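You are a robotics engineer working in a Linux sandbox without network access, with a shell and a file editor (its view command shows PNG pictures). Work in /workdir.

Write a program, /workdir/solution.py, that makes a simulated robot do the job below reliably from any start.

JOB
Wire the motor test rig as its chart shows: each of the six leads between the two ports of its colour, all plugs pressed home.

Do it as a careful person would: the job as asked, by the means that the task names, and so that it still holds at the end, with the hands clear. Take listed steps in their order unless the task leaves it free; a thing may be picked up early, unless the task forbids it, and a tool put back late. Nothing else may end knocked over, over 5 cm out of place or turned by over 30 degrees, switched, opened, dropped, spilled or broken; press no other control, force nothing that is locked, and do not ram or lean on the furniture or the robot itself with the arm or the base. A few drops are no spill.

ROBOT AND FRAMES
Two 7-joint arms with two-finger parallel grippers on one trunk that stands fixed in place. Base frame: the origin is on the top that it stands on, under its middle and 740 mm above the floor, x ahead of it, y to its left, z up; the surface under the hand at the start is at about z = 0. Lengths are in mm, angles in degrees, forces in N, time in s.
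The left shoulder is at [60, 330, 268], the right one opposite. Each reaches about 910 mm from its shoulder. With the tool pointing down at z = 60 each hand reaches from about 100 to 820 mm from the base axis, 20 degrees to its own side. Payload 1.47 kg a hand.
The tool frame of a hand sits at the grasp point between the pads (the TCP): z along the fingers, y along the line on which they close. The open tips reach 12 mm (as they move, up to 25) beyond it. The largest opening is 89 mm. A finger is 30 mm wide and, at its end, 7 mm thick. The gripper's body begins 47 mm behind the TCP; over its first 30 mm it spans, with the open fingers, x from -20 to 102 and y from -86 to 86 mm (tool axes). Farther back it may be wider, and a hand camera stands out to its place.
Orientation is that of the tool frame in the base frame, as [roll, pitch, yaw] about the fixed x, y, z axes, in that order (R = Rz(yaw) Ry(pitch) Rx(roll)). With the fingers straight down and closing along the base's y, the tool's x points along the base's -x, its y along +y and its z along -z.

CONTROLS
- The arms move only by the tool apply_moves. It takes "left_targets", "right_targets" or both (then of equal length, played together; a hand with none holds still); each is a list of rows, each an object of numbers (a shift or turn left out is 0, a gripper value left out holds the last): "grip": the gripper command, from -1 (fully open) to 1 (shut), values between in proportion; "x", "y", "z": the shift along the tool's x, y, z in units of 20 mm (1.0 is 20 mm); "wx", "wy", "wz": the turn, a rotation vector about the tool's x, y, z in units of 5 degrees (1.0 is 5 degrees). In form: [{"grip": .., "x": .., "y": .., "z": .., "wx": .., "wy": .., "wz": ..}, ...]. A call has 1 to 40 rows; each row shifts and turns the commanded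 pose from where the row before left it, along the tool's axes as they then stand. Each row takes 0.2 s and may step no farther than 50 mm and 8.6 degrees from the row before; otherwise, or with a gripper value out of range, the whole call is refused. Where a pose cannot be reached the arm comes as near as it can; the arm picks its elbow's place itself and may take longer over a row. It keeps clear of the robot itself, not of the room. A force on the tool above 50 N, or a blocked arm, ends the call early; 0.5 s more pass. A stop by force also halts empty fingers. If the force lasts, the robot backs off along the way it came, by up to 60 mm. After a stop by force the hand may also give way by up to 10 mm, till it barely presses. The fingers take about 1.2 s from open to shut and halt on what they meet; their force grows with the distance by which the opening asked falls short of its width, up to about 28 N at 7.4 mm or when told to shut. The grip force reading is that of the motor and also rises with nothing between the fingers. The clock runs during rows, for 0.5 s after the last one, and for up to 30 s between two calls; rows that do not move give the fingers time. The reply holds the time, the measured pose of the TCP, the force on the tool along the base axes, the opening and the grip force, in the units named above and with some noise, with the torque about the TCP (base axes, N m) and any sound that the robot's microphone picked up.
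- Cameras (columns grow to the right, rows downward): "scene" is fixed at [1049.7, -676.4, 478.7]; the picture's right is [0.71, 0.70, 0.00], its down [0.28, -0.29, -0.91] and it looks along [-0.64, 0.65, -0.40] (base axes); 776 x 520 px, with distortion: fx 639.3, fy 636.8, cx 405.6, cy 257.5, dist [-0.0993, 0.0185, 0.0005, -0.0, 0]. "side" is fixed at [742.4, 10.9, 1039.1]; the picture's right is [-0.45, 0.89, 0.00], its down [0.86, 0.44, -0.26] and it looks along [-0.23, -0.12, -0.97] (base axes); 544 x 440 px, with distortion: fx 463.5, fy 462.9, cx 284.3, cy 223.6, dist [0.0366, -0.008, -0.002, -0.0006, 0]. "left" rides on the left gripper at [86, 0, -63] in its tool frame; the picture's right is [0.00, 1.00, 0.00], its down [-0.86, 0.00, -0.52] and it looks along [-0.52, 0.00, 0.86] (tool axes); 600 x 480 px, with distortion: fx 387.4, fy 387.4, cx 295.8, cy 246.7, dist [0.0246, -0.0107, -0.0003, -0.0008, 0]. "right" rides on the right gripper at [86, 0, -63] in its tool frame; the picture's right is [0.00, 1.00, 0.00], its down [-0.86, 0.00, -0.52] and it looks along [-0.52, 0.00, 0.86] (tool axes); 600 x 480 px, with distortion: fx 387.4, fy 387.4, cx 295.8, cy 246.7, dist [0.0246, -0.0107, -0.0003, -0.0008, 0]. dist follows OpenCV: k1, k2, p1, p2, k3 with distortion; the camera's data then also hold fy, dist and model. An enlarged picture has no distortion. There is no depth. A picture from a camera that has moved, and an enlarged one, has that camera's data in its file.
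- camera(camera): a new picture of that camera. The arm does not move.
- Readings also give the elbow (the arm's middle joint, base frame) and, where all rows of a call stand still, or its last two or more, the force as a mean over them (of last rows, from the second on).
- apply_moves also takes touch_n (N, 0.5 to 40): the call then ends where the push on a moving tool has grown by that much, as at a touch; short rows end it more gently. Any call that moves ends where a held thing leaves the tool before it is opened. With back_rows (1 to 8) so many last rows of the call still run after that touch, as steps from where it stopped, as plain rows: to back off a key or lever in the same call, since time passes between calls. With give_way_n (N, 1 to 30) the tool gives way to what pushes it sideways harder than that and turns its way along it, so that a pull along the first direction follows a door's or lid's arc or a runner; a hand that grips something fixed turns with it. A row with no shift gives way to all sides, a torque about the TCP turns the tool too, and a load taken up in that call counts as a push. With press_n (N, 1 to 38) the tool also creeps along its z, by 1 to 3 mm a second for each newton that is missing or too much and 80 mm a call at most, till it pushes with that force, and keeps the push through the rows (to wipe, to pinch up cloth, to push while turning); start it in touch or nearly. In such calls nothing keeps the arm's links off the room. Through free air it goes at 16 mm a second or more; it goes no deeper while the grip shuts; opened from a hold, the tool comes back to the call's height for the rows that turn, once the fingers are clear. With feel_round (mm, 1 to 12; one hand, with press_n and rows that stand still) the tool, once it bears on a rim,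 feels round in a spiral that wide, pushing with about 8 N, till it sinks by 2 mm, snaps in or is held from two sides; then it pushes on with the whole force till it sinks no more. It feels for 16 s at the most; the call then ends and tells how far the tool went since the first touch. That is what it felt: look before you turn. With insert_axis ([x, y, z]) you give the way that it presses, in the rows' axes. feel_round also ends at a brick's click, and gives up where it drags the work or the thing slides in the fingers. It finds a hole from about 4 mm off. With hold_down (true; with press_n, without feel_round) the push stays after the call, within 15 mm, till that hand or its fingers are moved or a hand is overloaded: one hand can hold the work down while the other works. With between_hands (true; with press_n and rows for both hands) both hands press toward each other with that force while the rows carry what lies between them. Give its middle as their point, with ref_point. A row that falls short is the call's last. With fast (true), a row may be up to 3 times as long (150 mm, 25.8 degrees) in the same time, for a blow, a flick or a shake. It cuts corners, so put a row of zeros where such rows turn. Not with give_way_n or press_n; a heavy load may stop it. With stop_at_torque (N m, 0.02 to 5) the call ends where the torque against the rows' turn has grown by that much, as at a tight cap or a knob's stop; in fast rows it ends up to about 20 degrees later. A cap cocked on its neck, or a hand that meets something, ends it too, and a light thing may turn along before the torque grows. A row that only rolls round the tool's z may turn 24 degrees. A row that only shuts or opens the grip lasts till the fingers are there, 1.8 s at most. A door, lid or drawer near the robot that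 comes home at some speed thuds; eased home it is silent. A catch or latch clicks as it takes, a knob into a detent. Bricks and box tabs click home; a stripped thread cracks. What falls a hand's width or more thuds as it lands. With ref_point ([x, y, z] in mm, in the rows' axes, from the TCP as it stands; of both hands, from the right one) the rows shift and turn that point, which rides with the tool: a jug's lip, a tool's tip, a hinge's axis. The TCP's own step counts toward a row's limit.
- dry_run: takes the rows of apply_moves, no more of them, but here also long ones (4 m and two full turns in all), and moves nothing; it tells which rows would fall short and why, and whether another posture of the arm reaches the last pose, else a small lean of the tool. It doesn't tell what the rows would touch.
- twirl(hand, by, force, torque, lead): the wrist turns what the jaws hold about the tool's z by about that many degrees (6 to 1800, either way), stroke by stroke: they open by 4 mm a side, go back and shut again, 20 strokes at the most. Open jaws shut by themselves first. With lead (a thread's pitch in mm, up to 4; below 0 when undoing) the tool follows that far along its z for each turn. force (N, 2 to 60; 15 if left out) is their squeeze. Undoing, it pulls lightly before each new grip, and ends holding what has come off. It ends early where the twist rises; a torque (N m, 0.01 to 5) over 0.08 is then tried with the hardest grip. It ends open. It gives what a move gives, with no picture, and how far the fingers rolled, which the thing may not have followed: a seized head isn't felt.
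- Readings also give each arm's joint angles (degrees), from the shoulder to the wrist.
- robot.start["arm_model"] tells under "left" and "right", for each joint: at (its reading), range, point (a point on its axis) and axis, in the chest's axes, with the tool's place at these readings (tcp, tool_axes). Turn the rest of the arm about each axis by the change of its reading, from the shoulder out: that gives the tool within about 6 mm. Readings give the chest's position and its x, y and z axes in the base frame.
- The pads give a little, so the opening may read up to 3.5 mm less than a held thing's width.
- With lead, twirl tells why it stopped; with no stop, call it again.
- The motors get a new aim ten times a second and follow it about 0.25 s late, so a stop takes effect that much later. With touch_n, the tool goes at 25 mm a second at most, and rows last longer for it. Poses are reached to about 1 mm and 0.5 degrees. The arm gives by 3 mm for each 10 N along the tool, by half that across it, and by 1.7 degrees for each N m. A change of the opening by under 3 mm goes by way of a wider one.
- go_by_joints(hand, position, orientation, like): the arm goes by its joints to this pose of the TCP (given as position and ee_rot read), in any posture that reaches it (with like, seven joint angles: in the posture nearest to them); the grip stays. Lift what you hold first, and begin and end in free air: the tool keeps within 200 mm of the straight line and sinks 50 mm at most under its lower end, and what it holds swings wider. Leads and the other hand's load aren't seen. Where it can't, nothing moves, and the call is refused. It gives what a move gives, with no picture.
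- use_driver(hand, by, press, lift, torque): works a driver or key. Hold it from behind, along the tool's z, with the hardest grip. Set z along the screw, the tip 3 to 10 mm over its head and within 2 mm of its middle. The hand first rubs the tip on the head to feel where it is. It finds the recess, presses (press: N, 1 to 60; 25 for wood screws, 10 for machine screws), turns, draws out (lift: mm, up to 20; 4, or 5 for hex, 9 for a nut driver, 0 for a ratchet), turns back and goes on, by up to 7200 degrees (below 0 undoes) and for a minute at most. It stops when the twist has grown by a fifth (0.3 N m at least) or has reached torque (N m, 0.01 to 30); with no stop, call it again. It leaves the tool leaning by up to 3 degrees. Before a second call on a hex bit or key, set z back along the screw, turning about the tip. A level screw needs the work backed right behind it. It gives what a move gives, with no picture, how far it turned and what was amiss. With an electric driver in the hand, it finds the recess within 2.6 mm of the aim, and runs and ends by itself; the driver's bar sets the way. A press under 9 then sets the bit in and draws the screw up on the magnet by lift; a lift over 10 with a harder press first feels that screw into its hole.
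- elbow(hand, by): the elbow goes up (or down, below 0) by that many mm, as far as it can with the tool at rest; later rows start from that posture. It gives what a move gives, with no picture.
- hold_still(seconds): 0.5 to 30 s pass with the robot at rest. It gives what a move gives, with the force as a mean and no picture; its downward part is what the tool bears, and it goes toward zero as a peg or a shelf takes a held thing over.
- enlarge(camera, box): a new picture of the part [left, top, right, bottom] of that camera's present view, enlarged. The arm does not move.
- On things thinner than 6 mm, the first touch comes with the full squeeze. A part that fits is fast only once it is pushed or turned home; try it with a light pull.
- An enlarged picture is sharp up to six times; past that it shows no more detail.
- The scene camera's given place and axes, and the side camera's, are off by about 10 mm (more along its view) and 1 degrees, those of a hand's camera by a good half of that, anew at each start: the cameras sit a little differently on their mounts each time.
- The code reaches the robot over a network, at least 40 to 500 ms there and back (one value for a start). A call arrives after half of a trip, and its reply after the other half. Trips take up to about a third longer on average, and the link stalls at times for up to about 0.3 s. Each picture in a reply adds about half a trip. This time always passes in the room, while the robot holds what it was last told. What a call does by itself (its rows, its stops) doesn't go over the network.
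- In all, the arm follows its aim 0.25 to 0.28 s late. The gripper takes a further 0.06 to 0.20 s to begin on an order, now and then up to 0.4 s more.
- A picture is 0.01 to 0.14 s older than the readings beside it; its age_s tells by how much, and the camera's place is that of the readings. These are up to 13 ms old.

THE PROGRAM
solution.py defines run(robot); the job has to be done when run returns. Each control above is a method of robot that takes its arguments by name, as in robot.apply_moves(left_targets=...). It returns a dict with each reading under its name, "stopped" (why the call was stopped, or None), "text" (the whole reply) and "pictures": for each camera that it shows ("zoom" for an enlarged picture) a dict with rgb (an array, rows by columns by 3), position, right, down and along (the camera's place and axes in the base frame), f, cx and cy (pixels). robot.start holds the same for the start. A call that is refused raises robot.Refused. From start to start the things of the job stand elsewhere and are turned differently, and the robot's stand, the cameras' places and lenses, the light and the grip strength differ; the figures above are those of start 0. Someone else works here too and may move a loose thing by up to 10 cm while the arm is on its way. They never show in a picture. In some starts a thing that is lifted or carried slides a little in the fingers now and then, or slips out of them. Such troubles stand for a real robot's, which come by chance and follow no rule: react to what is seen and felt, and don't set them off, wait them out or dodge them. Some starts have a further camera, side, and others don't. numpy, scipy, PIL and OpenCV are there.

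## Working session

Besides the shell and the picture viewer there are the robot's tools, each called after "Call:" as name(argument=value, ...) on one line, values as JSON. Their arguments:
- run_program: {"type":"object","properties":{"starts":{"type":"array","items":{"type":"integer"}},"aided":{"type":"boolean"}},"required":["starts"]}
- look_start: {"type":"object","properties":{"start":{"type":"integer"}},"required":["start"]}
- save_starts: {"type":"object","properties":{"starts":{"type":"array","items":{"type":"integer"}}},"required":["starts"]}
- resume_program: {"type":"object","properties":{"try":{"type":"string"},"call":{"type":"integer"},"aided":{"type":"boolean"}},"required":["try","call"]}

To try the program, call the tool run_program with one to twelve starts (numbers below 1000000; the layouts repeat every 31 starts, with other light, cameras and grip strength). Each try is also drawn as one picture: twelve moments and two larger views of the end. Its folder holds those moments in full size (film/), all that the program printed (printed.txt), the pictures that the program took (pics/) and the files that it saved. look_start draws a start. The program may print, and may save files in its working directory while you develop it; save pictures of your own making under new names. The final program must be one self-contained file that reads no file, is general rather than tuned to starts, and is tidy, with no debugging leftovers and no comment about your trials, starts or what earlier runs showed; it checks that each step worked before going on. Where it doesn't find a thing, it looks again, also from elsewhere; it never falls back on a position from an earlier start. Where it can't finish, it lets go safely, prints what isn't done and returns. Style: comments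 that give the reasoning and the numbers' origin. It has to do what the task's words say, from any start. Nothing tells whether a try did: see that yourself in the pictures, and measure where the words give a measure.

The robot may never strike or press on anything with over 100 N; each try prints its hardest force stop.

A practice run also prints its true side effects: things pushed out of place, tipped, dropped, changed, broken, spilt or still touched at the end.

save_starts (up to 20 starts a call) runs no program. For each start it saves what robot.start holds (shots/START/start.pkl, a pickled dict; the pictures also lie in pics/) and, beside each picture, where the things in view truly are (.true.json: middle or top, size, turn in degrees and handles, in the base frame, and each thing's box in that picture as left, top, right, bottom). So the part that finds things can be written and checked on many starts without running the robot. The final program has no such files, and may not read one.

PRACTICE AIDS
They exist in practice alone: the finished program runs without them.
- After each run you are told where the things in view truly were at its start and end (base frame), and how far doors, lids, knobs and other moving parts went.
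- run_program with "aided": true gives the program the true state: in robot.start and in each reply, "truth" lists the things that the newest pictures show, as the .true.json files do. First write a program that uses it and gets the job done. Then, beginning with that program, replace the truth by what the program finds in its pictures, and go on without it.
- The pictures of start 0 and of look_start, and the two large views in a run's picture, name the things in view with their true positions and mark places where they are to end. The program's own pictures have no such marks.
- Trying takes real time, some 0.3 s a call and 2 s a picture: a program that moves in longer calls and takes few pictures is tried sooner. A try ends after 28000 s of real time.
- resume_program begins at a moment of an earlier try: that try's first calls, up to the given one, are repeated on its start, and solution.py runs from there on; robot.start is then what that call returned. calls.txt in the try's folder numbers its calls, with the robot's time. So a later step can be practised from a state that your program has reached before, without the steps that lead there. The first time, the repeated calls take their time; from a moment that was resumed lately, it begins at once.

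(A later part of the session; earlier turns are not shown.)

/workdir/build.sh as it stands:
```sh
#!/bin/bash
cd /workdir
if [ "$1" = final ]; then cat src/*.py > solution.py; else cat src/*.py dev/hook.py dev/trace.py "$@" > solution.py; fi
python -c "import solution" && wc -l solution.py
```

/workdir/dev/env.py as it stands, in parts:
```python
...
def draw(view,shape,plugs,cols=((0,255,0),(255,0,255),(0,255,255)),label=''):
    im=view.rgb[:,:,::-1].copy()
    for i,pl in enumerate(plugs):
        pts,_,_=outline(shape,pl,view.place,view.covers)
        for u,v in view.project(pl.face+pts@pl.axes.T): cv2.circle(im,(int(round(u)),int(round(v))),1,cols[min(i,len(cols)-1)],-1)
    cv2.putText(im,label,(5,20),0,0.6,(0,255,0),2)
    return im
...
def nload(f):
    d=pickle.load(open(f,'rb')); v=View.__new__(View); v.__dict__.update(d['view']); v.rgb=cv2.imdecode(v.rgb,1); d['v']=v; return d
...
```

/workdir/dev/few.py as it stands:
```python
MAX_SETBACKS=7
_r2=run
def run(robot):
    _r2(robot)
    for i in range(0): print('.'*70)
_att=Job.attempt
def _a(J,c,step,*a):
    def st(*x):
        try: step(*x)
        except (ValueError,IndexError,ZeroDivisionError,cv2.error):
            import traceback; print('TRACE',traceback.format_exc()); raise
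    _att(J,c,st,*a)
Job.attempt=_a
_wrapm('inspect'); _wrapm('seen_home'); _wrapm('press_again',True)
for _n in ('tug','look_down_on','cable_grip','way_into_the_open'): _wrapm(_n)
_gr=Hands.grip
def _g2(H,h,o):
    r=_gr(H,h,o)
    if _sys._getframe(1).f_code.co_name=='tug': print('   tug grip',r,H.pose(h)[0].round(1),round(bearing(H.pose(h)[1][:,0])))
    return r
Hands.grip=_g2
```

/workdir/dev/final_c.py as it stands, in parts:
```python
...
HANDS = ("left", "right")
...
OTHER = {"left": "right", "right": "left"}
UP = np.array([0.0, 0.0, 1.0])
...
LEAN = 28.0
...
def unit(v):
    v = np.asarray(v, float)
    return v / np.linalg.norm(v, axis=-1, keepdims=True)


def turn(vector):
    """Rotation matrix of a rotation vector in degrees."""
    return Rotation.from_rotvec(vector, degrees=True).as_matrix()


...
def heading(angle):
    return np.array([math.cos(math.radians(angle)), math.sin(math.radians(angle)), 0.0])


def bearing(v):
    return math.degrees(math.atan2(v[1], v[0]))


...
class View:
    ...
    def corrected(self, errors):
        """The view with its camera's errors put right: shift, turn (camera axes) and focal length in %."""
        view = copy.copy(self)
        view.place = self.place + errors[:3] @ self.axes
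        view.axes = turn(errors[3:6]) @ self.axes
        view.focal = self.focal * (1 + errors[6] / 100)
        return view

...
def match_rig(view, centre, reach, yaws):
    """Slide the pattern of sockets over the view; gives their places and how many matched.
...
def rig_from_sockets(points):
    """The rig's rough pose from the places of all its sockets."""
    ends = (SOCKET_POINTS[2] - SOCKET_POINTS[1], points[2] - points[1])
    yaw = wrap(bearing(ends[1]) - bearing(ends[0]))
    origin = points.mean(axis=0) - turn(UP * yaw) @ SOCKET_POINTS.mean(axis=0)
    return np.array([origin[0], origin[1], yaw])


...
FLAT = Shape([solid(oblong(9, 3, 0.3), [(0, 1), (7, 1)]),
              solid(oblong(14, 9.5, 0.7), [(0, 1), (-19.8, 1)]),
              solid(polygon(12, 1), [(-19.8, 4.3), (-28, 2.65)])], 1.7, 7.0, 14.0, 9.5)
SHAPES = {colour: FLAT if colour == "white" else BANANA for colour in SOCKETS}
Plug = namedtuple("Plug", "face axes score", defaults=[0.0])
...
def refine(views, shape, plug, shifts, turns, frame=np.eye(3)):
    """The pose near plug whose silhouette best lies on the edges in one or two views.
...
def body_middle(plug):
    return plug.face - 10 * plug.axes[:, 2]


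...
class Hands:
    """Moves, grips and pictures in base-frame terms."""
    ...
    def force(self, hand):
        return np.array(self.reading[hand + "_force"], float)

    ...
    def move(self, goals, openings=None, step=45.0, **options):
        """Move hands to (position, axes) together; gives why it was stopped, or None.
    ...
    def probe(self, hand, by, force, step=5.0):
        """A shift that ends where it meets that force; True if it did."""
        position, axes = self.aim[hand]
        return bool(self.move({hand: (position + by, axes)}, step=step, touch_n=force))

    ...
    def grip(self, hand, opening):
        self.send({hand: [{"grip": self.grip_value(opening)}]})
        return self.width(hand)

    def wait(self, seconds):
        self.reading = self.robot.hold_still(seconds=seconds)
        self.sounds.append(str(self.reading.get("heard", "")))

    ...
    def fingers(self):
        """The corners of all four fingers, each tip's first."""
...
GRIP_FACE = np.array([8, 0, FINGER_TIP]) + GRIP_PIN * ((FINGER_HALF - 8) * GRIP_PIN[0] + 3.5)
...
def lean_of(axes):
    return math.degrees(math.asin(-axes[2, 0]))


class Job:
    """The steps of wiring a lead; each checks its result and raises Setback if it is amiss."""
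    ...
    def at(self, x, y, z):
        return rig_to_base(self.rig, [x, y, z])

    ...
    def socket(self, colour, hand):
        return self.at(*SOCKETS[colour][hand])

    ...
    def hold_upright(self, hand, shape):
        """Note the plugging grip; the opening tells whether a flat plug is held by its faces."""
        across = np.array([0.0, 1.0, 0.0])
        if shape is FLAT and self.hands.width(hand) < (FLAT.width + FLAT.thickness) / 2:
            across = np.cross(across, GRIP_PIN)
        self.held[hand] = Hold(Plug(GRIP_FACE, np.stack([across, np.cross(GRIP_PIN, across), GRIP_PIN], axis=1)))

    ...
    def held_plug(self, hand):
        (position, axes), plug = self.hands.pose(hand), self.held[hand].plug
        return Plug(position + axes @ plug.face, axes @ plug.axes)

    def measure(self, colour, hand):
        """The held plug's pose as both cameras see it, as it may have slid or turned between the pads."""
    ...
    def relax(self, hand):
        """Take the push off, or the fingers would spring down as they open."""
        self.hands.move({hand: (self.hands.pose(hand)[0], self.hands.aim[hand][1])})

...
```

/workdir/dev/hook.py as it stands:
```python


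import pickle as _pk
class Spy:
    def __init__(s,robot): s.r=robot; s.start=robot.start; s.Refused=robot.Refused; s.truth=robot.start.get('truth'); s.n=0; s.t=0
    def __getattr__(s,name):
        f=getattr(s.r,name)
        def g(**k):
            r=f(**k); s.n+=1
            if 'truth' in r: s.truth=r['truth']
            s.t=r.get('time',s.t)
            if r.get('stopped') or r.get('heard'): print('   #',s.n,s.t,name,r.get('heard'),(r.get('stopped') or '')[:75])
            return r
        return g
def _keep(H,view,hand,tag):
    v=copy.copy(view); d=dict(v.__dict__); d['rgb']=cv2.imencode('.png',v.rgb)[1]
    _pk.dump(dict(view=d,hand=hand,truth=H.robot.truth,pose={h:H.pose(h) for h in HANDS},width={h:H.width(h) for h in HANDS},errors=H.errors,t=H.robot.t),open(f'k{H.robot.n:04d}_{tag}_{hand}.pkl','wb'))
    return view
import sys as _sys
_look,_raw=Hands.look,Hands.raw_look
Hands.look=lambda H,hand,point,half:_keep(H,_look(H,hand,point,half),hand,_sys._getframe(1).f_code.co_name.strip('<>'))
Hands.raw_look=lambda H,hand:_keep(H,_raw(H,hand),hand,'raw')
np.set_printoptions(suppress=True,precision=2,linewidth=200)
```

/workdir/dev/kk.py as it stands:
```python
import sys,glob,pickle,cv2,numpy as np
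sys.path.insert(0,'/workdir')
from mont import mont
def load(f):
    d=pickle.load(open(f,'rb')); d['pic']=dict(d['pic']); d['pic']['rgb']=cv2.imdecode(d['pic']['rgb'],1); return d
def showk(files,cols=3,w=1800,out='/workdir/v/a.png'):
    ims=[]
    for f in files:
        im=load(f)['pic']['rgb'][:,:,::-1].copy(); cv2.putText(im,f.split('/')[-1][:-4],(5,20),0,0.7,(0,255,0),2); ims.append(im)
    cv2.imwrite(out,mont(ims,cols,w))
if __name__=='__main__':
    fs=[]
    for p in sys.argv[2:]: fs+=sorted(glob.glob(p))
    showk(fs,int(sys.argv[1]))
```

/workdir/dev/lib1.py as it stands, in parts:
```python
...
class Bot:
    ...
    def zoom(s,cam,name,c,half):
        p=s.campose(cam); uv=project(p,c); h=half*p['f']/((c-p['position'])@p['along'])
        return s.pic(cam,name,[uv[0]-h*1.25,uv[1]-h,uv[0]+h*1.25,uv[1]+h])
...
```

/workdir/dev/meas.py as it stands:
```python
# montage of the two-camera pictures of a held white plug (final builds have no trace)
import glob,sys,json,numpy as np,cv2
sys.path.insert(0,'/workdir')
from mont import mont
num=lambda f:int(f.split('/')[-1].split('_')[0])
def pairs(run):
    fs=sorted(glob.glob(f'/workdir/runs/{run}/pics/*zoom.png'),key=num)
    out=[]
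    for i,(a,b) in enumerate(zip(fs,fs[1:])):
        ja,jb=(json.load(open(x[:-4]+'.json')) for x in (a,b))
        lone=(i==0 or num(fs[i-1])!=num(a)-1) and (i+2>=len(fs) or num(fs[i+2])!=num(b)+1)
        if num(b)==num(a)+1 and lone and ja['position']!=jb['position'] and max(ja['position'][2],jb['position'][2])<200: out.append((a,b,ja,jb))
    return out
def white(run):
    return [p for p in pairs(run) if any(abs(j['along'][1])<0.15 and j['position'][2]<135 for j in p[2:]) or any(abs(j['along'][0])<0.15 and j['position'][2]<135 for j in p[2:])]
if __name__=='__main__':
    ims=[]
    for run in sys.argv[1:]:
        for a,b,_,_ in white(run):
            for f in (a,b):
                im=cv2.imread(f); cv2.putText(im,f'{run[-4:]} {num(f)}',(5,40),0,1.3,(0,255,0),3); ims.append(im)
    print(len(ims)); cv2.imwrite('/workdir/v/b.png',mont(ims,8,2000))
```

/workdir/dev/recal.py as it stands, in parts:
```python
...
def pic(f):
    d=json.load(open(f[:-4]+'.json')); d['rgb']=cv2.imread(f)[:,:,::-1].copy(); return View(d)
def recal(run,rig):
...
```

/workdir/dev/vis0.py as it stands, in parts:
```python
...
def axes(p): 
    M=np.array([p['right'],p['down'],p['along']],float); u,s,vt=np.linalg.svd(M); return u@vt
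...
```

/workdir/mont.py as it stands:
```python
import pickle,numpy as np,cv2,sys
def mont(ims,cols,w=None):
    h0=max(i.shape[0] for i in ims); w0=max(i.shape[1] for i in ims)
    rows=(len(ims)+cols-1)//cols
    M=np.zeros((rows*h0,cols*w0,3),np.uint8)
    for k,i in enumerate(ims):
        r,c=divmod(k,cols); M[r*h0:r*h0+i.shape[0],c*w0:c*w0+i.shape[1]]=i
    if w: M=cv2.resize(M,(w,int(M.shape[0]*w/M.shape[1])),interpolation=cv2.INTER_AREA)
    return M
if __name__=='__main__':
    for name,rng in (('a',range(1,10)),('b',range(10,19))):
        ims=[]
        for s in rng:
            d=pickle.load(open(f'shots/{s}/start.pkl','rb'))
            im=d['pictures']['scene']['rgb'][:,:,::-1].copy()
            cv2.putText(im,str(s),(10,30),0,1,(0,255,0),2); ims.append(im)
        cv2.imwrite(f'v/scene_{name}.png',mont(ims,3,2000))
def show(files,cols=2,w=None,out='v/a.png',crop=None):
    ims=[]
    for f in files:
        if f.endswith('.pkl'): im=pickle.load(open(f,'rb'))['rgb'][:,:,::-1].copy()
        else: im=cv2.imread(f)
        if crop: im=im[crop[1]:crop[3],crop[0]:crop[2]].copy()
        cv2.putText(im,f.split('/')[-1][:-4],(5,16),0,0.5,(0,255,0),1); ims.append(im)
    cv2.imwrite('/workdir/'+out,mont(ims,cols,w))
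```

View /workdir/v/b.png

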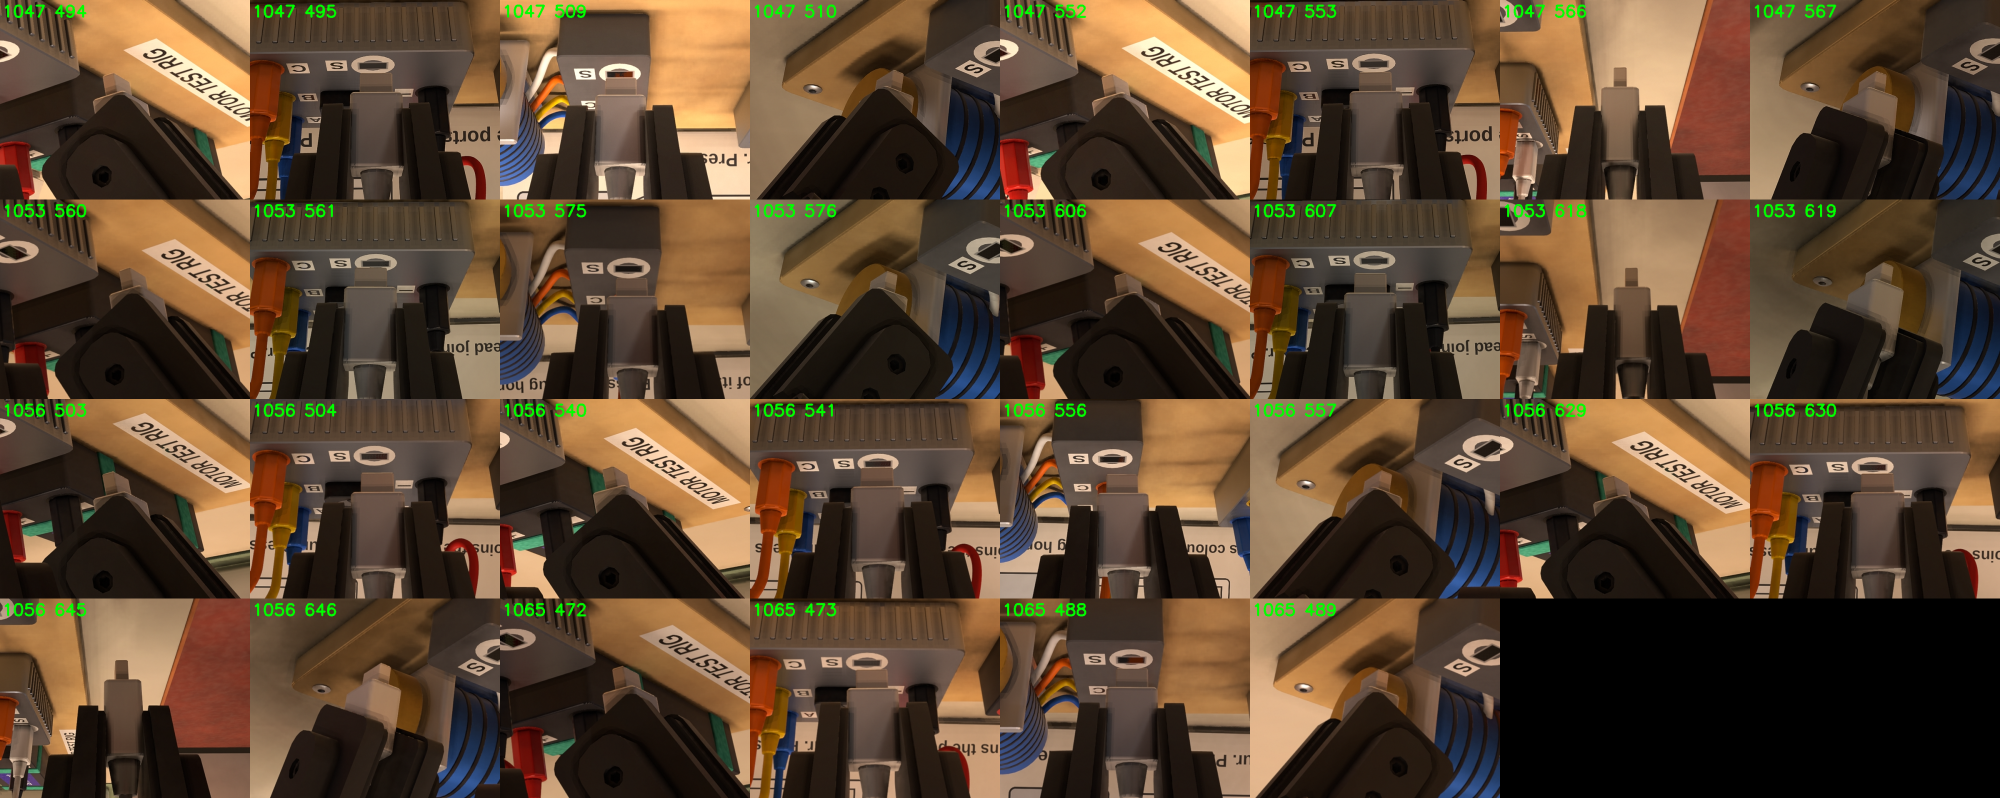

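```bash
cd /workdir && cat > dev/off.py <<'E'
# offline replay helpers for tries made with a final build
import sys; sys.path.insert(0,'/workdir/dev')
from env import *
for _f in sorted(glob.glob('/workdir/src/[5-9]*.py')): exec(compile(open(_f).read(),_f,'exec'))
import json
from recal import recal,pic
from meas import pairs,white,num
def cal(run):
    f=f'/workdir/runs/{run}/cal.pkl'
    if not os.path.exists(f):
        best=None
        for h in ('left','right'):
            v=pic(sorted(glob.glob(f'/workdir/runs/{run}/pics/*_{h}.png'),key=num)[2])
            pts,s=match_rig(v,(460,0),(130,150),np.arange(-12,13,4))
            if best is None or s>best[0]: best=(s,rig_from_sockets(pts))
        pickle.dump(recal(run,best[1]),open(f,'wb'))
    return pickle.load(open(f,'rb'))
E
python3 - <<'E'
import sys; sys.path.insert(0,'/workdir/dev')
from off import *
for run in ('022_start62','021_start64','020_start58','027_start1034'):
    for h in HANDS:
        f=sorted(glob.glob(f'/workdir/runs/{run}/k*_raw_{h}.pkl'))[0]; d=nload(f); p,R=d['pose'][h]; v=d['v']
        print(run,h,R.T@(v.place-p),(v.axes@R).round(4).ravel())
print(len(glob.glob('/workdir/runs/*/k*measure*')), glob.glob('/workdir/runs/027_start1034/k006*'))
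E
nproc
```

```text
022_start62 left [ 84.9   0.4 -62.7] [ 0.    1.    0.   -0.86  0.   -0.52 -0.52  0.    0.86]
022_start62 right [ 86.29   0.15 -64.75] [ 0.    1.    0.   -0.86  0.   -0.52 -0.52 -0.    0.86]
021_start64 left [ 86.7   0.8 -62.7] [-0.    1.    0.   -0.86 -0.   -0.52 -0.52 -0.    0.86]
021_start64 right [ 86.3   0.  -64.2] [-0.    1.    0.   -0.86  0.   -0.52 -0.52 -0.    0.86]
020_start58 left [ 86.6  -0.2 -62.8] [-0.    1.    0.   -0.86 -0.   -0.52 -0.52 -0.    0.86]
020_start58 right [ 85.5   0.2 -64.2] [-0.    1.    0.   -0.86  0.   -0.52 -0.52 -0.    0.86]
027_start1034 left [ 86.02  -0.44 -62.16] [-0.    1.   -0.   -0.86 -0.   -0.52 -0.52  0.    0.86]
027_start1034 right [ 86.85   0.3  -64.45] [-0.    1.   -0.   -0.86 -0.   -0.52 -0.52  0.    0.86]
1120 ['/workdir/runs/027_start1034/k0061_measure_right.pkl', '/workdir/runs/027_start1034/k0060_measure_left.pkl']
2
```

```bash
cd /workdir && cat >> dev/off.py <<'E'
MOUNT={'left':np.array([86.1,0.2,-62.6]),'right':np.array([86.2,0.1,-64.4])}
_a=math.atan2(0.52,0.86); CAM=np.array([[0,1,0],[-math.cos(_a),0,-math.sin(_a)],[-math.sin(_a),0,math.cos(_a)]])
def tool(v,h):
    R=v.axes.T@CAM; return v.place-R@MOUNT[h],R
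class FakeHands:
    def __init__(s,views,poses,widths): s.v,s.p,s.w=views,poses,widths
    def pose(s,h): return s.p[h]
    def width(s,h): return s.w[h]
    def look(s,h,*a): s.v[h].covers=Hands.fingers(s); return s.v[h]
def white_cases(runs):
    for run in runs:
        rig,err,_=cal(run)
        for a,b,ja,jb in white(run):
            raw=dict(zip(HANDS,(pic(a),pic(b)))); poses={h:tool(raw[h],h) for h in HANDS}
            hand=min(HANDS,key=lambda h:poses[h][0][2]); az=abs(bearing(poses[hand][1][:,0]))
            H=FakeHands({h:raw[h].corrected(err[h]) for h in HANDS},poses,{hand:13.8 if az<45 else 9.7,OTHER[hand]:14})
            J=Job(H,rig); J.hold_upright(hand,FLAT)
            yield f'{run[-4:]}:{num(a)}',J,hand
E
cat > dev/t_wm.py <<'E'
import sys; sys.path.insert(0,'/workdir/dev')
from off import *
runs=[os.path.basename(d) for pat in sys.argv[1:] for d in sorted(glob.glob(f'/workdir/runs/{pat}*'))]
ims=[]
for name,J,hand in white_cases(runs):
    t=time.time(); g=J.held_plug(hand); p=J.measure('white',hand); pos,ax=J.hands.pose(hand)
    f=ax.T@(p.face-pos)-GRIP_FACE; pin=ax.T@p.axes[:,2]; pitch=math.degrees(math.atan2(pin[0],pin[2]))-LEAN
    print(name,hand,J.hands.w[hand],f's {p.score:.2f} off {f.round(1)} pitch {pitch:.0f} t {time.time()-t:.1f}',flush=True)
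    if p.score<0.55 or abs(pitch)>8:
        ims+=[draw(J.hands.v[h],FLAT,[p,g],label=f'{name} {p.score:.2f} {pitch:.0f}')[40:400,90:510] for h in (hand,OTHER[hand])]
cv2.imwrite('/workdir/v/b.png',mont(ims[:24],6,2000))
E
time python3 dev/t_wm.py 029
```

```text
1045:460 right 13.8 s 0.73 off [ 0.2 -0.1  1.4] pitch 1 t 0.2
1045:477 left 13.8 s 0.66 off [-0.3  0.6 -1. ] pitch 2 t 0.2
1047:494 right 13.8 s 0.67 off [ 0.8  0.8 -0.6] pitch 1 t 0.2
1047:509 left 13.8 s 0.55 off [-2.7 -2.2 -3.3] pitch -34 t 6.4
1047:552 right 13.8 s 0.67 off [ 0.8  0.7 -0. ] pitch 0 t 0.2
1047:566 left 9.7 s 0.73 off [ 2.   0.1 -1.2] pitch 2 t 0.2
1048:522 right 13.8 s 0.72 off [ 2.  -0.4 -1.3] pitch -0 t 0.4
1048:538 left 13.8 s 0.75 off [-0.6  0.4  1.1] pitch -0 t 2.8
1049:492 right 13.8 s 0.72 off [ 1.5  0.2 -0.6] pitch 0 t 0.2
1049:507 left 13.8 s 0.69 off [-1.3 -0.3  1.6] pitch -0 t 0.5
1051:498 right 13.8 s 0.77 off [3.  0.2 0.5] pitch 1 t 0.2
1051:514 left 13.8 s 0.73 off [-0.2  0.4  2.1] pitch -0 t 2.8
1052:474 right 13.8 s 0.70 off [0.4 0.6 0.2] pitch 1 t 0.2
1052:489 left 13.8 s 0.73 off [-3.3 -0.3  2.5] pitch -1 t 0.2
1052:685 right 9.7 s 0.42 off [ 11.1   0.7 -11. ] pitch 43 t 6.6
1052:709 right 9.7 s 0.72 off [2.  0.2 0.1] pitch 1 t 0.2
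1052:725 left 13.8 s 0.61 off [ 0.9 -0.3 -0.1] pitch -3 t 0.4
1053:560 right 13.8 s 0.71 off [ 2.6 -1.3 -0.5] pitch 0 t 0.2
1053:575 left 13.8 s 0.62 off [-2.9  0.3  2.9] pitch 14 t 0.2
1053:606 right 13.8 s 0.70 off [ 1.  -1.4 -1. ] pitch 0 t 0.2
1053:618 left 9.7 s 0.77 off [-0.3 -0.   1.1] pitch 1 t 0.2
1056:503 right 13.8 s 0.67 off [ 1.4  0.9 -1.4] pitch 1 t 0.2
1056:540 right 13.8 s 0.71 off [1.7 0.7 0.5] pitch 2 t 0.2
1056:556 left 13.8 s 0.62 off [-1.5  0.   1.6] pitch 12 t 0.2
1056:629 right 13.8 s 0.73 off [ 0.8  0.9 -1.1] pitch -1 t 0.2
1056:645 left 9.7 s 0.78 off [ 1.8 -0.4  1.7] pitch -0 t 0.2
1058:509 right 13.8 s 0.74 off [0.4 1.1 1.8] pitch 1 t 0.2
1058:526 left 13.8 s 0.75 off [-0.7  0.  -0.6] pitch 1 t 1.4
1065:472 right 13.8 s 0.73 off [ 0.4 -0.4  1.8] pitch 1 t 0.2
1065:488 left 13.8 s 0.66 off [0.2 1.  0.2] pitch -8 t 0.4
1066:488 right 13.8 s 0.75 off [ 1.8 -0.7 -0.1] pitch 1 t 2.0
1066:504 left 13.8 s 0.68 off [-2.1  0.4  1.1] pitch 1 t 3.0
1074:512 right 13.8 s 0.76 off [0.6 1.  3.7] pitch -3 t 0.6
1074:526 left 13.8 s 0.65 off [ 0.6  0.3 -0.5] pitch -6 t 0.4
real	1m0.835s
user	1m2.444s
sys	0m3.008s
```

View /workdir/v/b.png

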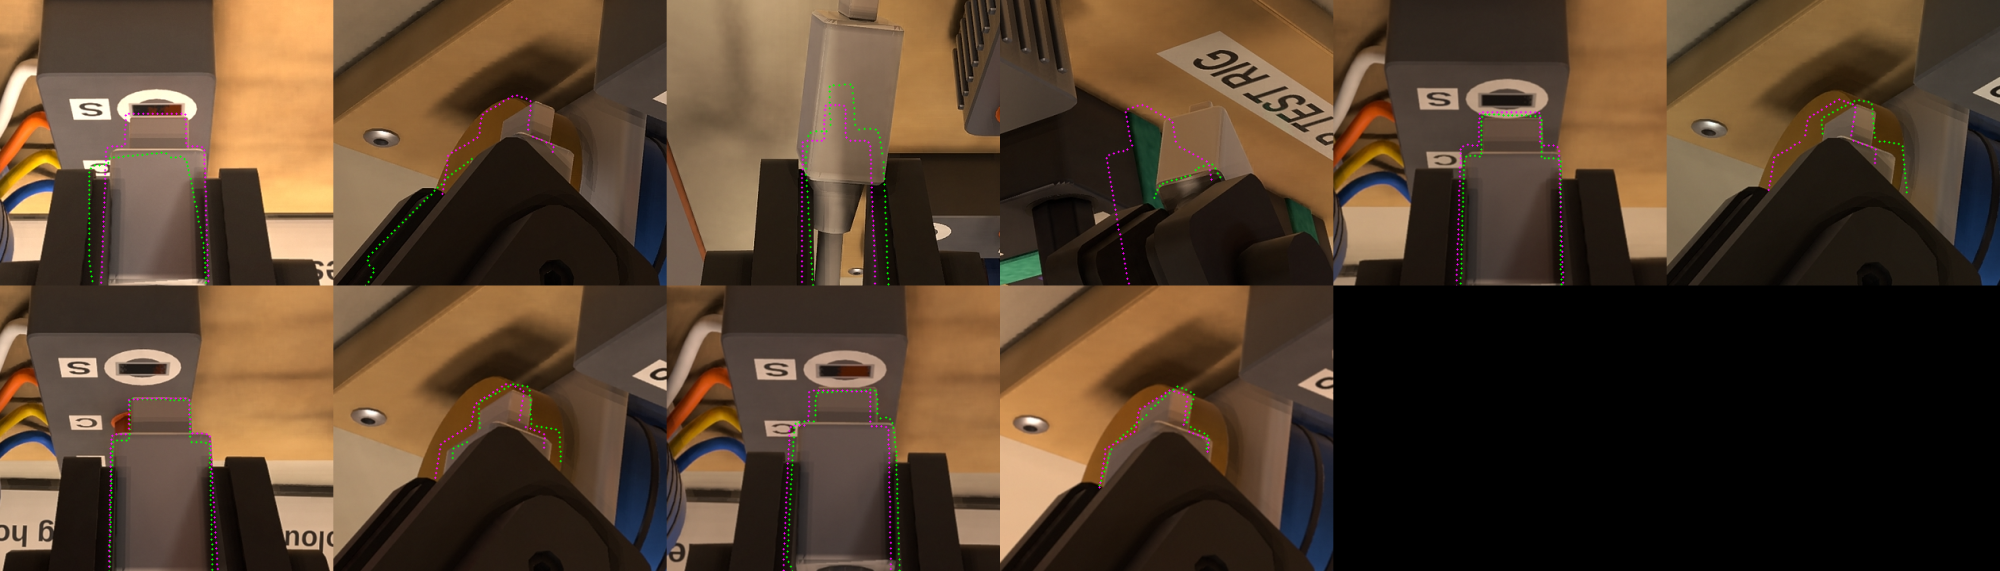

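```bash
cd /workdir && cat > dev/callof.py <<'E'
import sys,glob
num=lambda f:int(f.split('/')[-1].split('_')[0])
run,p=sys.argv[1],int(sys.argv[2]); n=int(sys.argv[3]) if len(sys.argv)>3 else 50
fs=sorted(map(num,glob.glob(f'/workdir/runs/{run}/pics/*zoom.png')))
C=[l.split() for l in open(f'/workdir/runs/{run}/calls.txt')]
E=[c for c in C if c[-1]=='enlarge']; pic={c[0]:f for c,f in zip(E,fs)}
k=int(E[fs.index(p)][0])
print(' | '.join(f"{c[0]} {float(C[int(c[0])-1][1])-float(C[int(c[0])-2][1]):.1f} {c[-1][:4]}"+(f'#{pic[c[0]]}' if c[0] in pic else '') for c in C[k-3:k+n]))
E
python3 dev/callof.py 029_start1065 488 60; python3 dev/callof.py 029_start1052 489 60; python3 - <<'E'
import sys; sys.path.insert(0,'/workdir/dev')
from off import *
for r in ('029_start1065','029_start1052'):
    rig,e,m=cal(r); open(f'/workdir/dev/cal{r[-4:]}.py','w').write('_RIG=np.array(%s)\n_ERR={h:np.array(v) for h,v in %s.items()}\n'%(rig.round(3).tolist(),{h:e[h].round(3).tolist() for h in e})); print(rig,m)
E
```

```text
438 1.4 appl | 439 2.4 appl | 440 0.1 enla#488 | 441 0.1 enla#489 | 442 10.9 appl | 443 0.8 appl | 444 1.4 appl | 445 2.0 appl | 446 1.1 hold | 447 0.8 appl | 448 1.0 appl | 449 1.2 appl | 450 0.8 appl | 451 1.3 appl | 452 1.0 appl | 453 1.6 hold | 454 2.6 appl | 455 1.4 appl | 456 4.0 appl | 457 1.6 appl | 458 4.0 go_b | 459 1.6 appl | 460 2.9 appl | 461 1.4 appl | 462 4.2 appl | 463 0.8 appl | 464 0.8 appl | 465 0.9 appl | 466 1.2 appl | 467 1.2 appl | 468 1.6 hold | 469 2.6 appl | 470 3.2 appl | 471 1.6 appl | 472 0.1 enla#522 | 473 0.9 enla#523 | 474 1.1 enla#524 | 475 1.2 enla#525 | 476 1.0 enla#526 | 477 1.1 enla#527 | 478 0.8 enla#528 | 479 0.9 enla#529 | 480 0.8 enla#530 | 481 0.8 enla#531 | 482 0.8 enla#532 | 483 0.6 enla#533 | 484 0.7 enla#534 | 485 0.7 enla#535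 | 486 0.8 enla#536 | 487 0.7 enla#537 | 488 0.5 enla#538 | 489 1.0 enla#539 | 490 0.9 enla#540 | 491 1.0 enla#541 | 492 2.7 appl | 493 0.1 enla#543 | 494 2.3 enla#544 | 495 0.8 enla#545 | 496 1.3 enla#546 | 497 0.9 enla#547 | 498 2.6 appl | 499 0.0 enla#550 | 500 2.2 enla#551
436 1.7 appl | 437 2.6 appl | 438 0.4 enla#489 | 439 0.5 enla#490 | 440 3.0 appl | 441 1.1 appl | 442 1.0 appl | 443 1.1 appl | 444 1.6 appl | 445 2.1 appl | 446 1.4 hold | 447 1.0 appl | 448 2.7 appl | 449 1.7 appl | 450 1.9 hold | 451 2.9 appl | 452 1.6 appl | 453 2.8 appl | 454 4.3 appl | 455 2.8 appl | 456 1.7 appl | 457 4.5 appl | 458 1.0 appl | 459 1.5 appl | 460 1.5 appl | 461 2.0 hold | 462 2.8 appl | 463 3.1 appl | 464 1.8 appl | 465 0.4 enla#518 | 466 1.3 enla#519 | 467 1.5 enla#520 | 468 1.2 enla#521 | 469 1.3 enla#522 | 470 1.5 enla#523 | 471 1.2 enla#524 | 472 1.4 enla#525 | 473 1.4 enla#526 | 474 1.2 enla#527 | 475 1.2 enla#528 | 476 0.8 enla#529 | 477 1.0 enla#530 | 478 1.1 enla#531 | 479 1.0 enla#532 | 480 0.9 enla#533 | 481 0.9 enla#534 | 482 1.1 enla#535 | 483 1.2 enla#536 | 484 1.3 enla#537 | 485 3.0 appl | 486 0.4 enla#539 | 487 3.0 enla#540 | 488 1.4 enla#541 | 489 1.5 enla#542 | 490 1.4 enla#543 | 491 3.0 appl | 492 0.4 enla#545 | 493 2.8 enla#546 | 494 1.4 enla#547 | 495 1.3 enla#548 | 496 1.3 enla#549 | 497 4.0 appl | 498 0.4 enla#552
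[397.72  29.     0.31] 0.17511273856629828
[448.3  -21.93   0.12] 0.18069775681345845
```

```bash
cd /workdir && cat > dev/x_steps.py <<'E'

def run(robot):
    R=Spy(robot); H=Hands(R); H.errors=_ERR; J=Job(H,_RIG); h='left'; c='white'
    J.hold_upright(h,FLAT)
    def st(tag):
        p,A=H.pose(h)
        print(tag,(J.held_plug(h).face-J.socket(c,h)).round(1),'lean',round(lean_of(A),1),'az',round(bearing(A[:,0]),1),'F',H.force(h),'w',H.width(h),H.sounds[-2:],flush=True)
        H.look(h,J.socket(c,h)+UP*10,28); H.look('right',J.socket(c,h)+UP*10,40)
    st('begin')
    H.move({h:(H.aim[h][0]-UP*7.5,H.aim[h][1])},step=3); st('entered')
    H.probe(h,-UP*11,25,step=3); H.wait(0.5); st('pressed')
    J.relax(h); H.grip(h,H.width(h)+5.5); st('opened')
    H.look('right',J.at(65,10,60),90)
E
./build.sh dev/few.py dev/cal1065.py dev/x_steps.py
```

```text
1709 solution.py
```

Call:
resume_program(try="029_start1065", call=443)

```text
start 1065: the program ran to its end; ended at 702 s after 16 calls; force stops 0; side effects: rig white lead b is still touched; rig white lead is still touched; picture: runs/030_start1065/film.png
truly, at the start (base frame, mm): red lead middle [338.0, -264.0, 3.0]; red plug middle [448.0, -266.0, 6.0], turned -91.0 degrees; red plug middle [228.0, -261.0, 6.0], turned 89.0 degrees; black lead middle [365.0, -344.0, 3.0]; black plug middle [475.0, -342.0, 6.0], turned -89.0 degrees; black plug middle [254.0, -347.0, 6.0], turned 91.0 degrees; blue lead middle [305.0, 260.0, 3.0]; blue plug middle [415.0, 250.0, 6.0], turned -95.0 degrees; blue plug middle [195.0, 270.0, 6.0], turned 85.0 degrees; yellow lead middle [315.0, 348.0, 3.0]; yellow plug middle [424.0, 330.0, 6.0], turned -99.0 degrees; yellow plug middle [206.0, 366.0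, 6.0], turned 81.0 degrees; orange lead middle [373.0, 310.0, 3.0]; orange plug middle [482.0, 327.0, 6.0], turned -81.0 degrees; orange plug middle [264.0, 293.0, 6.0], turned 99.0 degrees; sensor lead middle [385.0, -304.0, 3.0]
truly, at the end (base frame, mm): red lead middle [420.0, -57.0, 83.0]; red plug middle [413.0, -87.0, 45.0], turned -159.0 degrees; red plug middle [400.0, -39.0, 42.0], turned 14.0 degrees; black lead middle [444.0, -66.0, 103.0]; black plug middle [443.0, -87.0, 45.0], turned -172.0 degrees; black plug middle [432.0, -39.0, 42.0], turned 15.0 degrees; blue lead middle [401.0, 79.0, 95.0]; blue plug middle [386.0, 107.0, 40.0], turned 59.0 degrees; blue plug middle [398.0, 29.0, 42.0], turned 164.0 degrees; yellow lead middle [429.0, 80.0, 95.0]; yellow plug middle [414.0, 107.0, 40.0], turned 57.0 degrees; yellow plug middle [428.0, 29.0, 42.0], turned 163.0 degrees; orange lead middle [458.0, 81.0, 95.0]; orange plug middle [442.0, 107.0, 40.0], turned 60.0 degrees; orange plug middle [458.0, 29.0, 42.0], turned 164.0 degrees; sensor lead middle [461.0, 45.0, 93.0]
begin [ 5.   0.2 13.1] lean 29.8 az 2.3 F [ 0.2 -0.5 -0.2] w 14.1 []
entered [5.7 0.2 7.7] lean 29.9 az 2.3 F [-0.9 -0.5  4.9] w 14.1 ['']
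   # 8 698.1 apply_moves None stopped in row 6 (left hand): the force on the tool changed by as much as w
pressed [ 5.5 -0.1  7.7] lean 29.7 az 2.0 F [-0.5  1.4  2.8] w 14.1 ['', '']
opened [ 4.2 -0.5  7.4] lean 29.6 az 2.6 F [-0.4  0.6 -0.2] w 20.1 ['', '']
```

```bash
cd /workdir && ./build.sh dev/few.py dev/cal1052.py dev/x_steps.py
```

```text
1709 solution.py
```

Call:
resume_program(try="029_start1052", call=443)

```text
start 1052: the program ran to its end; ended at 820 s after 16 calls; force stops 0; side effects: rig white lead is still touched; picture: runs/031_start1052/film.png
truly, at the start (base frame, mm): red lead middle [365.0, -318.0, 3.0]; red plug middle [475.0, -326.0, 6.0], turned -94.0 degrees; red plug middle [255.0, -310.0, 6.0], turned 86.0 degrees; black lead middle [375.0, -394.0, 3.0]; black plug middle [485.0, -397.0, 6.0], turned -92.0 degrees; black plug middle [264.0, -389.0, 6.0], turned 88.0 degrees; blue lead middle [378.0, 204.0, 3.0]; blue plug middle [489.0, 205.0, 6.0], turned -90.0 degrees; blue plug middle [268.0, 204.0, 6.0], turned 90.0 degrees; yellow lead middle [295.0, 269.0, 4.0]; yellow plug middle [396.0, 315.0, 6.0], turned -65.0 degrees; yellow plug middle [193.0, 225.0, 6.0], turned 113.0 degrees; orange lead middle [403.0, 285.0, 3.0]; orange plug middle [511.0, 264.0, 6.0], turned -101.0 degrees; orange plug middle [294.0, 307.0, 6.0], turned 79.0 degrees; sensor lead middle [432.0, -363.0, 3.0]
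truly, at the end (base frame, mm): red lead middle [469.0, -108.0, 83.0]; red plug middle [463.0, -137.0, 45.0], turned -157.0 degrees; red plug middle [450.0, -89.0, 42.0], turned 13.0 degrees; black lead middle [491.0, -117.0, 103.0]; black plug middle [493.0, -137.0, 45.0], turned -162.0 degrees; black plug middle [482.0, -89.0, 42.0], turned 15.0 degrees; blue lead middle [451.0, 29.0, 96.0]; blue plug middle [436.0, 57.0, 40.0], turned 46.0 degrees; blue plug middle [448.0, -21.0, 42.0], turned 164.0 degrees; yellow lead middle [479.0, 31.0, 95.0]; yellow plug middle [464.0, 57.0, 40.0], turned 62.0 degrees; yellow plug middle [478.0, -21.0, 42.0], turned 164.0 degrees; orange lead middle [508.0, 31.0, 95.0]; orange plug middle [492.0, 57.0, 40.0], turned 57.0 degrees; orange plug middle [508.0, -21.0, 42.0], turned 164.0 degrees; sensor lead middle [512.0, -6.0, 92.0]
begin [ 8.3 -0.1 13.7] lean 33.2 az -3.7 F [-0.2  0.  -0.7] w 13.9 []
entered [8.1 0.3 7.5] lean 33.2 az -3.7 F [-0.8 -0.5  1.7] w 13.9 ['']
pressed [ 8.7 -0.7  7. ] lean 33.5 az -3.8 F [-4.7  2.9 20. ] w 13.9 ['', '']
opened [ 8.9 -0.7  7.3] lean 33.5 az -3.8 F [-0.2 -0.5  0.5] w 18.7 ['', '']
```

```bash
cd /workdir && ./build.sh final && python3 - <<'E'
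import glob,sys
sys.path.insert(0,'/workdir')
from mont import show
L=[]
for r in ('030_start1065','031_start1052'):
    L+=sorted(glob.glob(f'/workdir/runs/{r}/pics/*zoom.png'),key=lambda f:int(f.split('/')[-1].split('_')[0]))[-9:]
show(L,6,2000,'v/b.png')
E
```

```text
1601 solution.py
```

View /workdir/v/b.png

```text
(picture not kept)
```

```bash
cd /workdir && cat >> dev/off.py <<'E'
import re
def dev_cases(pat,want):
    for d in sorted(glob.glob(f'/workdir/runs/{pat}')):
        if not os.path.exists(d+'/rig.pkl'): continue
        rig=pickle.load(open(d+'/rig.pkl','rb'))[0]
        for m in re.finditer(r'^   (\d+) measure (\w+) (\w+) -> P\(\[(.*?)\].*? s([\d.]+)\)',open(d+'/printed.txt').read(),re.M):
            n,c,hand=int(m[1]),m[2],m[3]
            fs=[f'{d}/k{n-1:04d}_measure_left.pkl',f'{d}/k{n:04d}_measure_right.pkl']
            if not want(c) or not all(map(os.path.exists,fs)): continue
            ds=[nload(f) for f in fs]
            H=FakeHands({h:x['v'] for h,x in zip(HANDS,ds)},ds[1]['pose'],ds[1]['width'])
            J=Job(H,rig); J.hold_upright(hand,SHAPES[c])
            yield f'{d.split("/")[-1].replace("_start","_")}:{n}',J,hand,c,float(m[5])
E
cat > dev/t_ex.py <<'E'
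# all local fits of a held plug from many guesses: how do right and wrong ones score?
import sys; sys.path.insert(0,'/workdir/dev')
from off import *
def cases(kind):
    if kind=='w':
        for n,J,h in white_cases([os.path.basename(d) for d in sorted(glob.glob('/workdir/runs/029*'))]): yield n,J,h,'white'
        for n,J,h,c,s in dev_cases('0[12][0-9]_*',lambda c:c=='white'):
            if n[:3]>='015': yield n,J,h,c
    else:
        for i,(n,J,h,c,s) in enumerate(dev_cases('01[5-9]_*',lambda c:c!='white')):
            if s<0.68 or i%6==0: yield n,J,h,c
out=[]
for name,J,hand,c in cases(sys.argv[1]):
    g=J.held_plug(hand); pos,axes=J.hands.pose(hand); views=[J.hands.look(h) for h in HANDS]
    sight=unit(g.face-views[HANDS.index(hand)].place)
    slides=[d*sight for d in (0,3,-3,6,-6)]+[9*axes@heading(a)[[0,2,1]] for a in range(0,360,60)]
    fits=[]
    for pitch in (0,13,-13):
        for k,slide in enumerate(slides if pitch==0 else slides[:3]):
            turned=turn(axes[:,1]*pitch)@g.axes
            p=refine(views,SHAPES[c],Plug(body_middle(g)+slide+10*turned[:,2],turned),(2.5,0.7,2.5),(2,5,2),axes)
            tip=axes.T@(p.face+SHAPES[c].pin*p.axes[:,2]-g.face-SHAPES[c].pin*g.axes[:,2]); pin=axes.T@p.axes[:,2]
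            fits.append([pitch,k,p.score,*tip,math.degrees(math.atan2(pin[0],pin[2]))-LEAN])
    out.append((name,c,hand,np.array(fits)))
    pickle.dump(out,open(f'/workdir/dev/ex_{sys.argv[1]}.pkl','wb'))
print(len(out))
E
export OMP_NUM_THREADS=1 OPENBLAS_NUM_THREADS=1; (timeout 560 python3 dev/t_ex.py w & timeout 560 python3 dev/t_ex.py b; wait)
python3 - <<'E'
import pickle,numpy as np
np.set_printoptions(suppress=True,precision=1,linewidth=200)
for k in 'wb':
    D=pickle.load(open(f'/workdir/dev/ex_{k}.pkl','rb')); print(k,len(D),'best score pct',(100*np.percentile([f[:,2].max() for *_,f in D],[2,10,25,50,90])))
    for name,c,h,f in D:
        b=f[f[:,2].argmax()]; far=np.linalg.norm(f[:,3:6]-b[3:6],axis=1)>1.8
        w=f[far][f[far][:,2].argmax()] if far.any() else np.zeros(7)
        if w[2]>0.57 or b[2]<0.62: print(name,c,h,f'best {b[2]:.2f}',b[3:],f'| wrong {w[2]:.2f}',w[3:],'| first',f'{f[0,2]:.2f}',far[0],'n right',(~far).sum())
E
```

```text
39
98
w 98 best score pct [50.4 67.9 69.6 72.7 76.4]
1047:509 white left best 0.50 [ -5.4  -2.3  -2.7 -27.6] | wrong 0.50 [-0.5  0.8  1.1 -9.4] | first 0.42 True n right 1
1052:474 white right best 0.70 [0.5 0.6 0.1 0.8] | wrong 0.60 [ -1.8   3.3  -5.7 -28. ] | first 0.70 False n right 10
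1052:489 white left best 0.73 [-3.4 -0.2  2.6 -1.2] | wrong 0.62 [-5.1  0.9  7.7  5.3] | first 0.73 False n right 6
1052:685 white right best 0.41 [ 9.4  0.5 -5.  15.2] | wrong 0.39 [-8.   2.7  4.2 14.6] | first 0.30 True n right 1
1065:488 white left best 0.73 [0.1 0.9 0.2 0.5] | wrong 0.59 [-2.1  1.3  4.9  3.2] | first 0.53 False n right 9
1074:526 white left best 0.74 [ 0.1  0.4 -0.4 -0.5] | wrong 0.61 [ 0.4  0.2  1.5 14.9] | first 0.55 True n right 6
015_67:469 white left best 0.56 [-0.4  0.   2.5 11.1] | wrong 0.44 [-10.9   1.1  11.2 -18.5] | first 0.55 False n right 7
017_41:429 white right best 0.79 [-0.2 -0.5  0.5  1.2] | wrong 0.60 [ -4.8   2.5  -3.6 -28.1] | first 0.79 False n right 8
017_44:429 white left best 0.74 [ 0.3 -0.4 -0.2  1.4] | wrong 0.57 [ -1.4   0.3   0.2 -14.9] | first 0.72 False n right 8
017_48:664 white left best 0.71 [-2.1 -0.3  2.  -2.2] | wrong 0.58 [-2.9 -0.3  4.8  9.9] | first 0.71 False n right 2
017_57:451 white left best 0.72 [-0.7 -0.3  1.2 -0.3] | wrong 0.58 [-3.  -0.2  6.6  9.8] | first 0.68 False n right 9
018_102:541 white left best 0.49 [-5.7  0.4  8.7 14.1] | wrong 0.40 [ -1.5  -1.6  -6.9 -15.4] | first 0.39 True n right 2
018_79:517 white right best 0.73 [-1.   0.3  0.3  0.5] | wrong 0.63 [ -6.6   3.2  -2.8 -28.3] | first 0.72 False n right 13
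020_59:611 white right best 0.55 [-7.2 -1.4  3.1 -6.5] | wrong 0.55 [0.3 2.6 2.  1.5] | first 0.48 True n right 1
020_59:625 white left best 0.60 [ -0.7   0.5  -0.1 -13. ] | wrong 0.44 [ -1.5   0.7   1.9 -11.7] | first 0.41 True n right 1
021_62:572 white left best 0.54 [-0.9 -0.2  0.8  1.5] | wrong 0.43 [ -3.4  -1.9  -5.1 -25.1] | first 0.33 True n right 2
022_65:153 white right best 0.73 [ 2.8  0.4 -1.8  3.6] | wrong 0.64 [ -1.3   1.4  -5.2 -23.4] | first 0.73 False n right 14
022_65:169 white left best 0.59 [-0.2  0.8  1.5 10.3] | wrong 0.46 [-10.3   0.8   7.8 -14.8] | first 0.35 True n right 7
022_68:153 white right best 0.69 [-0.2 -0.3  0.6  0.8] | wrong 0.61 [ -4.4  -0.9   2.8 -14. ] | first 0.65 False n right 13
022_68:169 white left best 0.53 [-0.9  1.3  2.5 14.3] | wrong 0.47 [ -3.6   3.7  -4.9 -27. ] | first 0.50 False n right 10
022_68:286 white right best 0.71 [-0.6  0.4  1.1 -0.5] | wrong 0.64 [1.6 0.9 1.  0.9] | first 0.71 False n right 14
b 39 best score pct [56.3 75.1 78.1 79.4 83.7]
017_45:395 yellow right best 0.59 [ 1.5  1.2  1.1 -0.4] | wrong 0.47 [ -1.    0.9   1.3 -11.9] | first 0.58 False n right 15
017_48:750 red right best 0.60 [ 1.2 -1.5 -1.1 -0.3] | wrong 0.30 [-3.  -2.6  8.   8.8] | first 0.57 False n right 11
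017_50:289 yellow left best 0.49 [12.6 -1.7  0.6  3.3] | wrong 0.41 [15.8 -2.5 -7.4 25.8] | first 0.37 True n right 1
017_57:354 orange right best 0.81 [-0.1  0.1 -0.1 -0.1] | wrong 0.59 [ 3.2  0.8 -6.3 -4.3] | first 0.80 False n right 15
```

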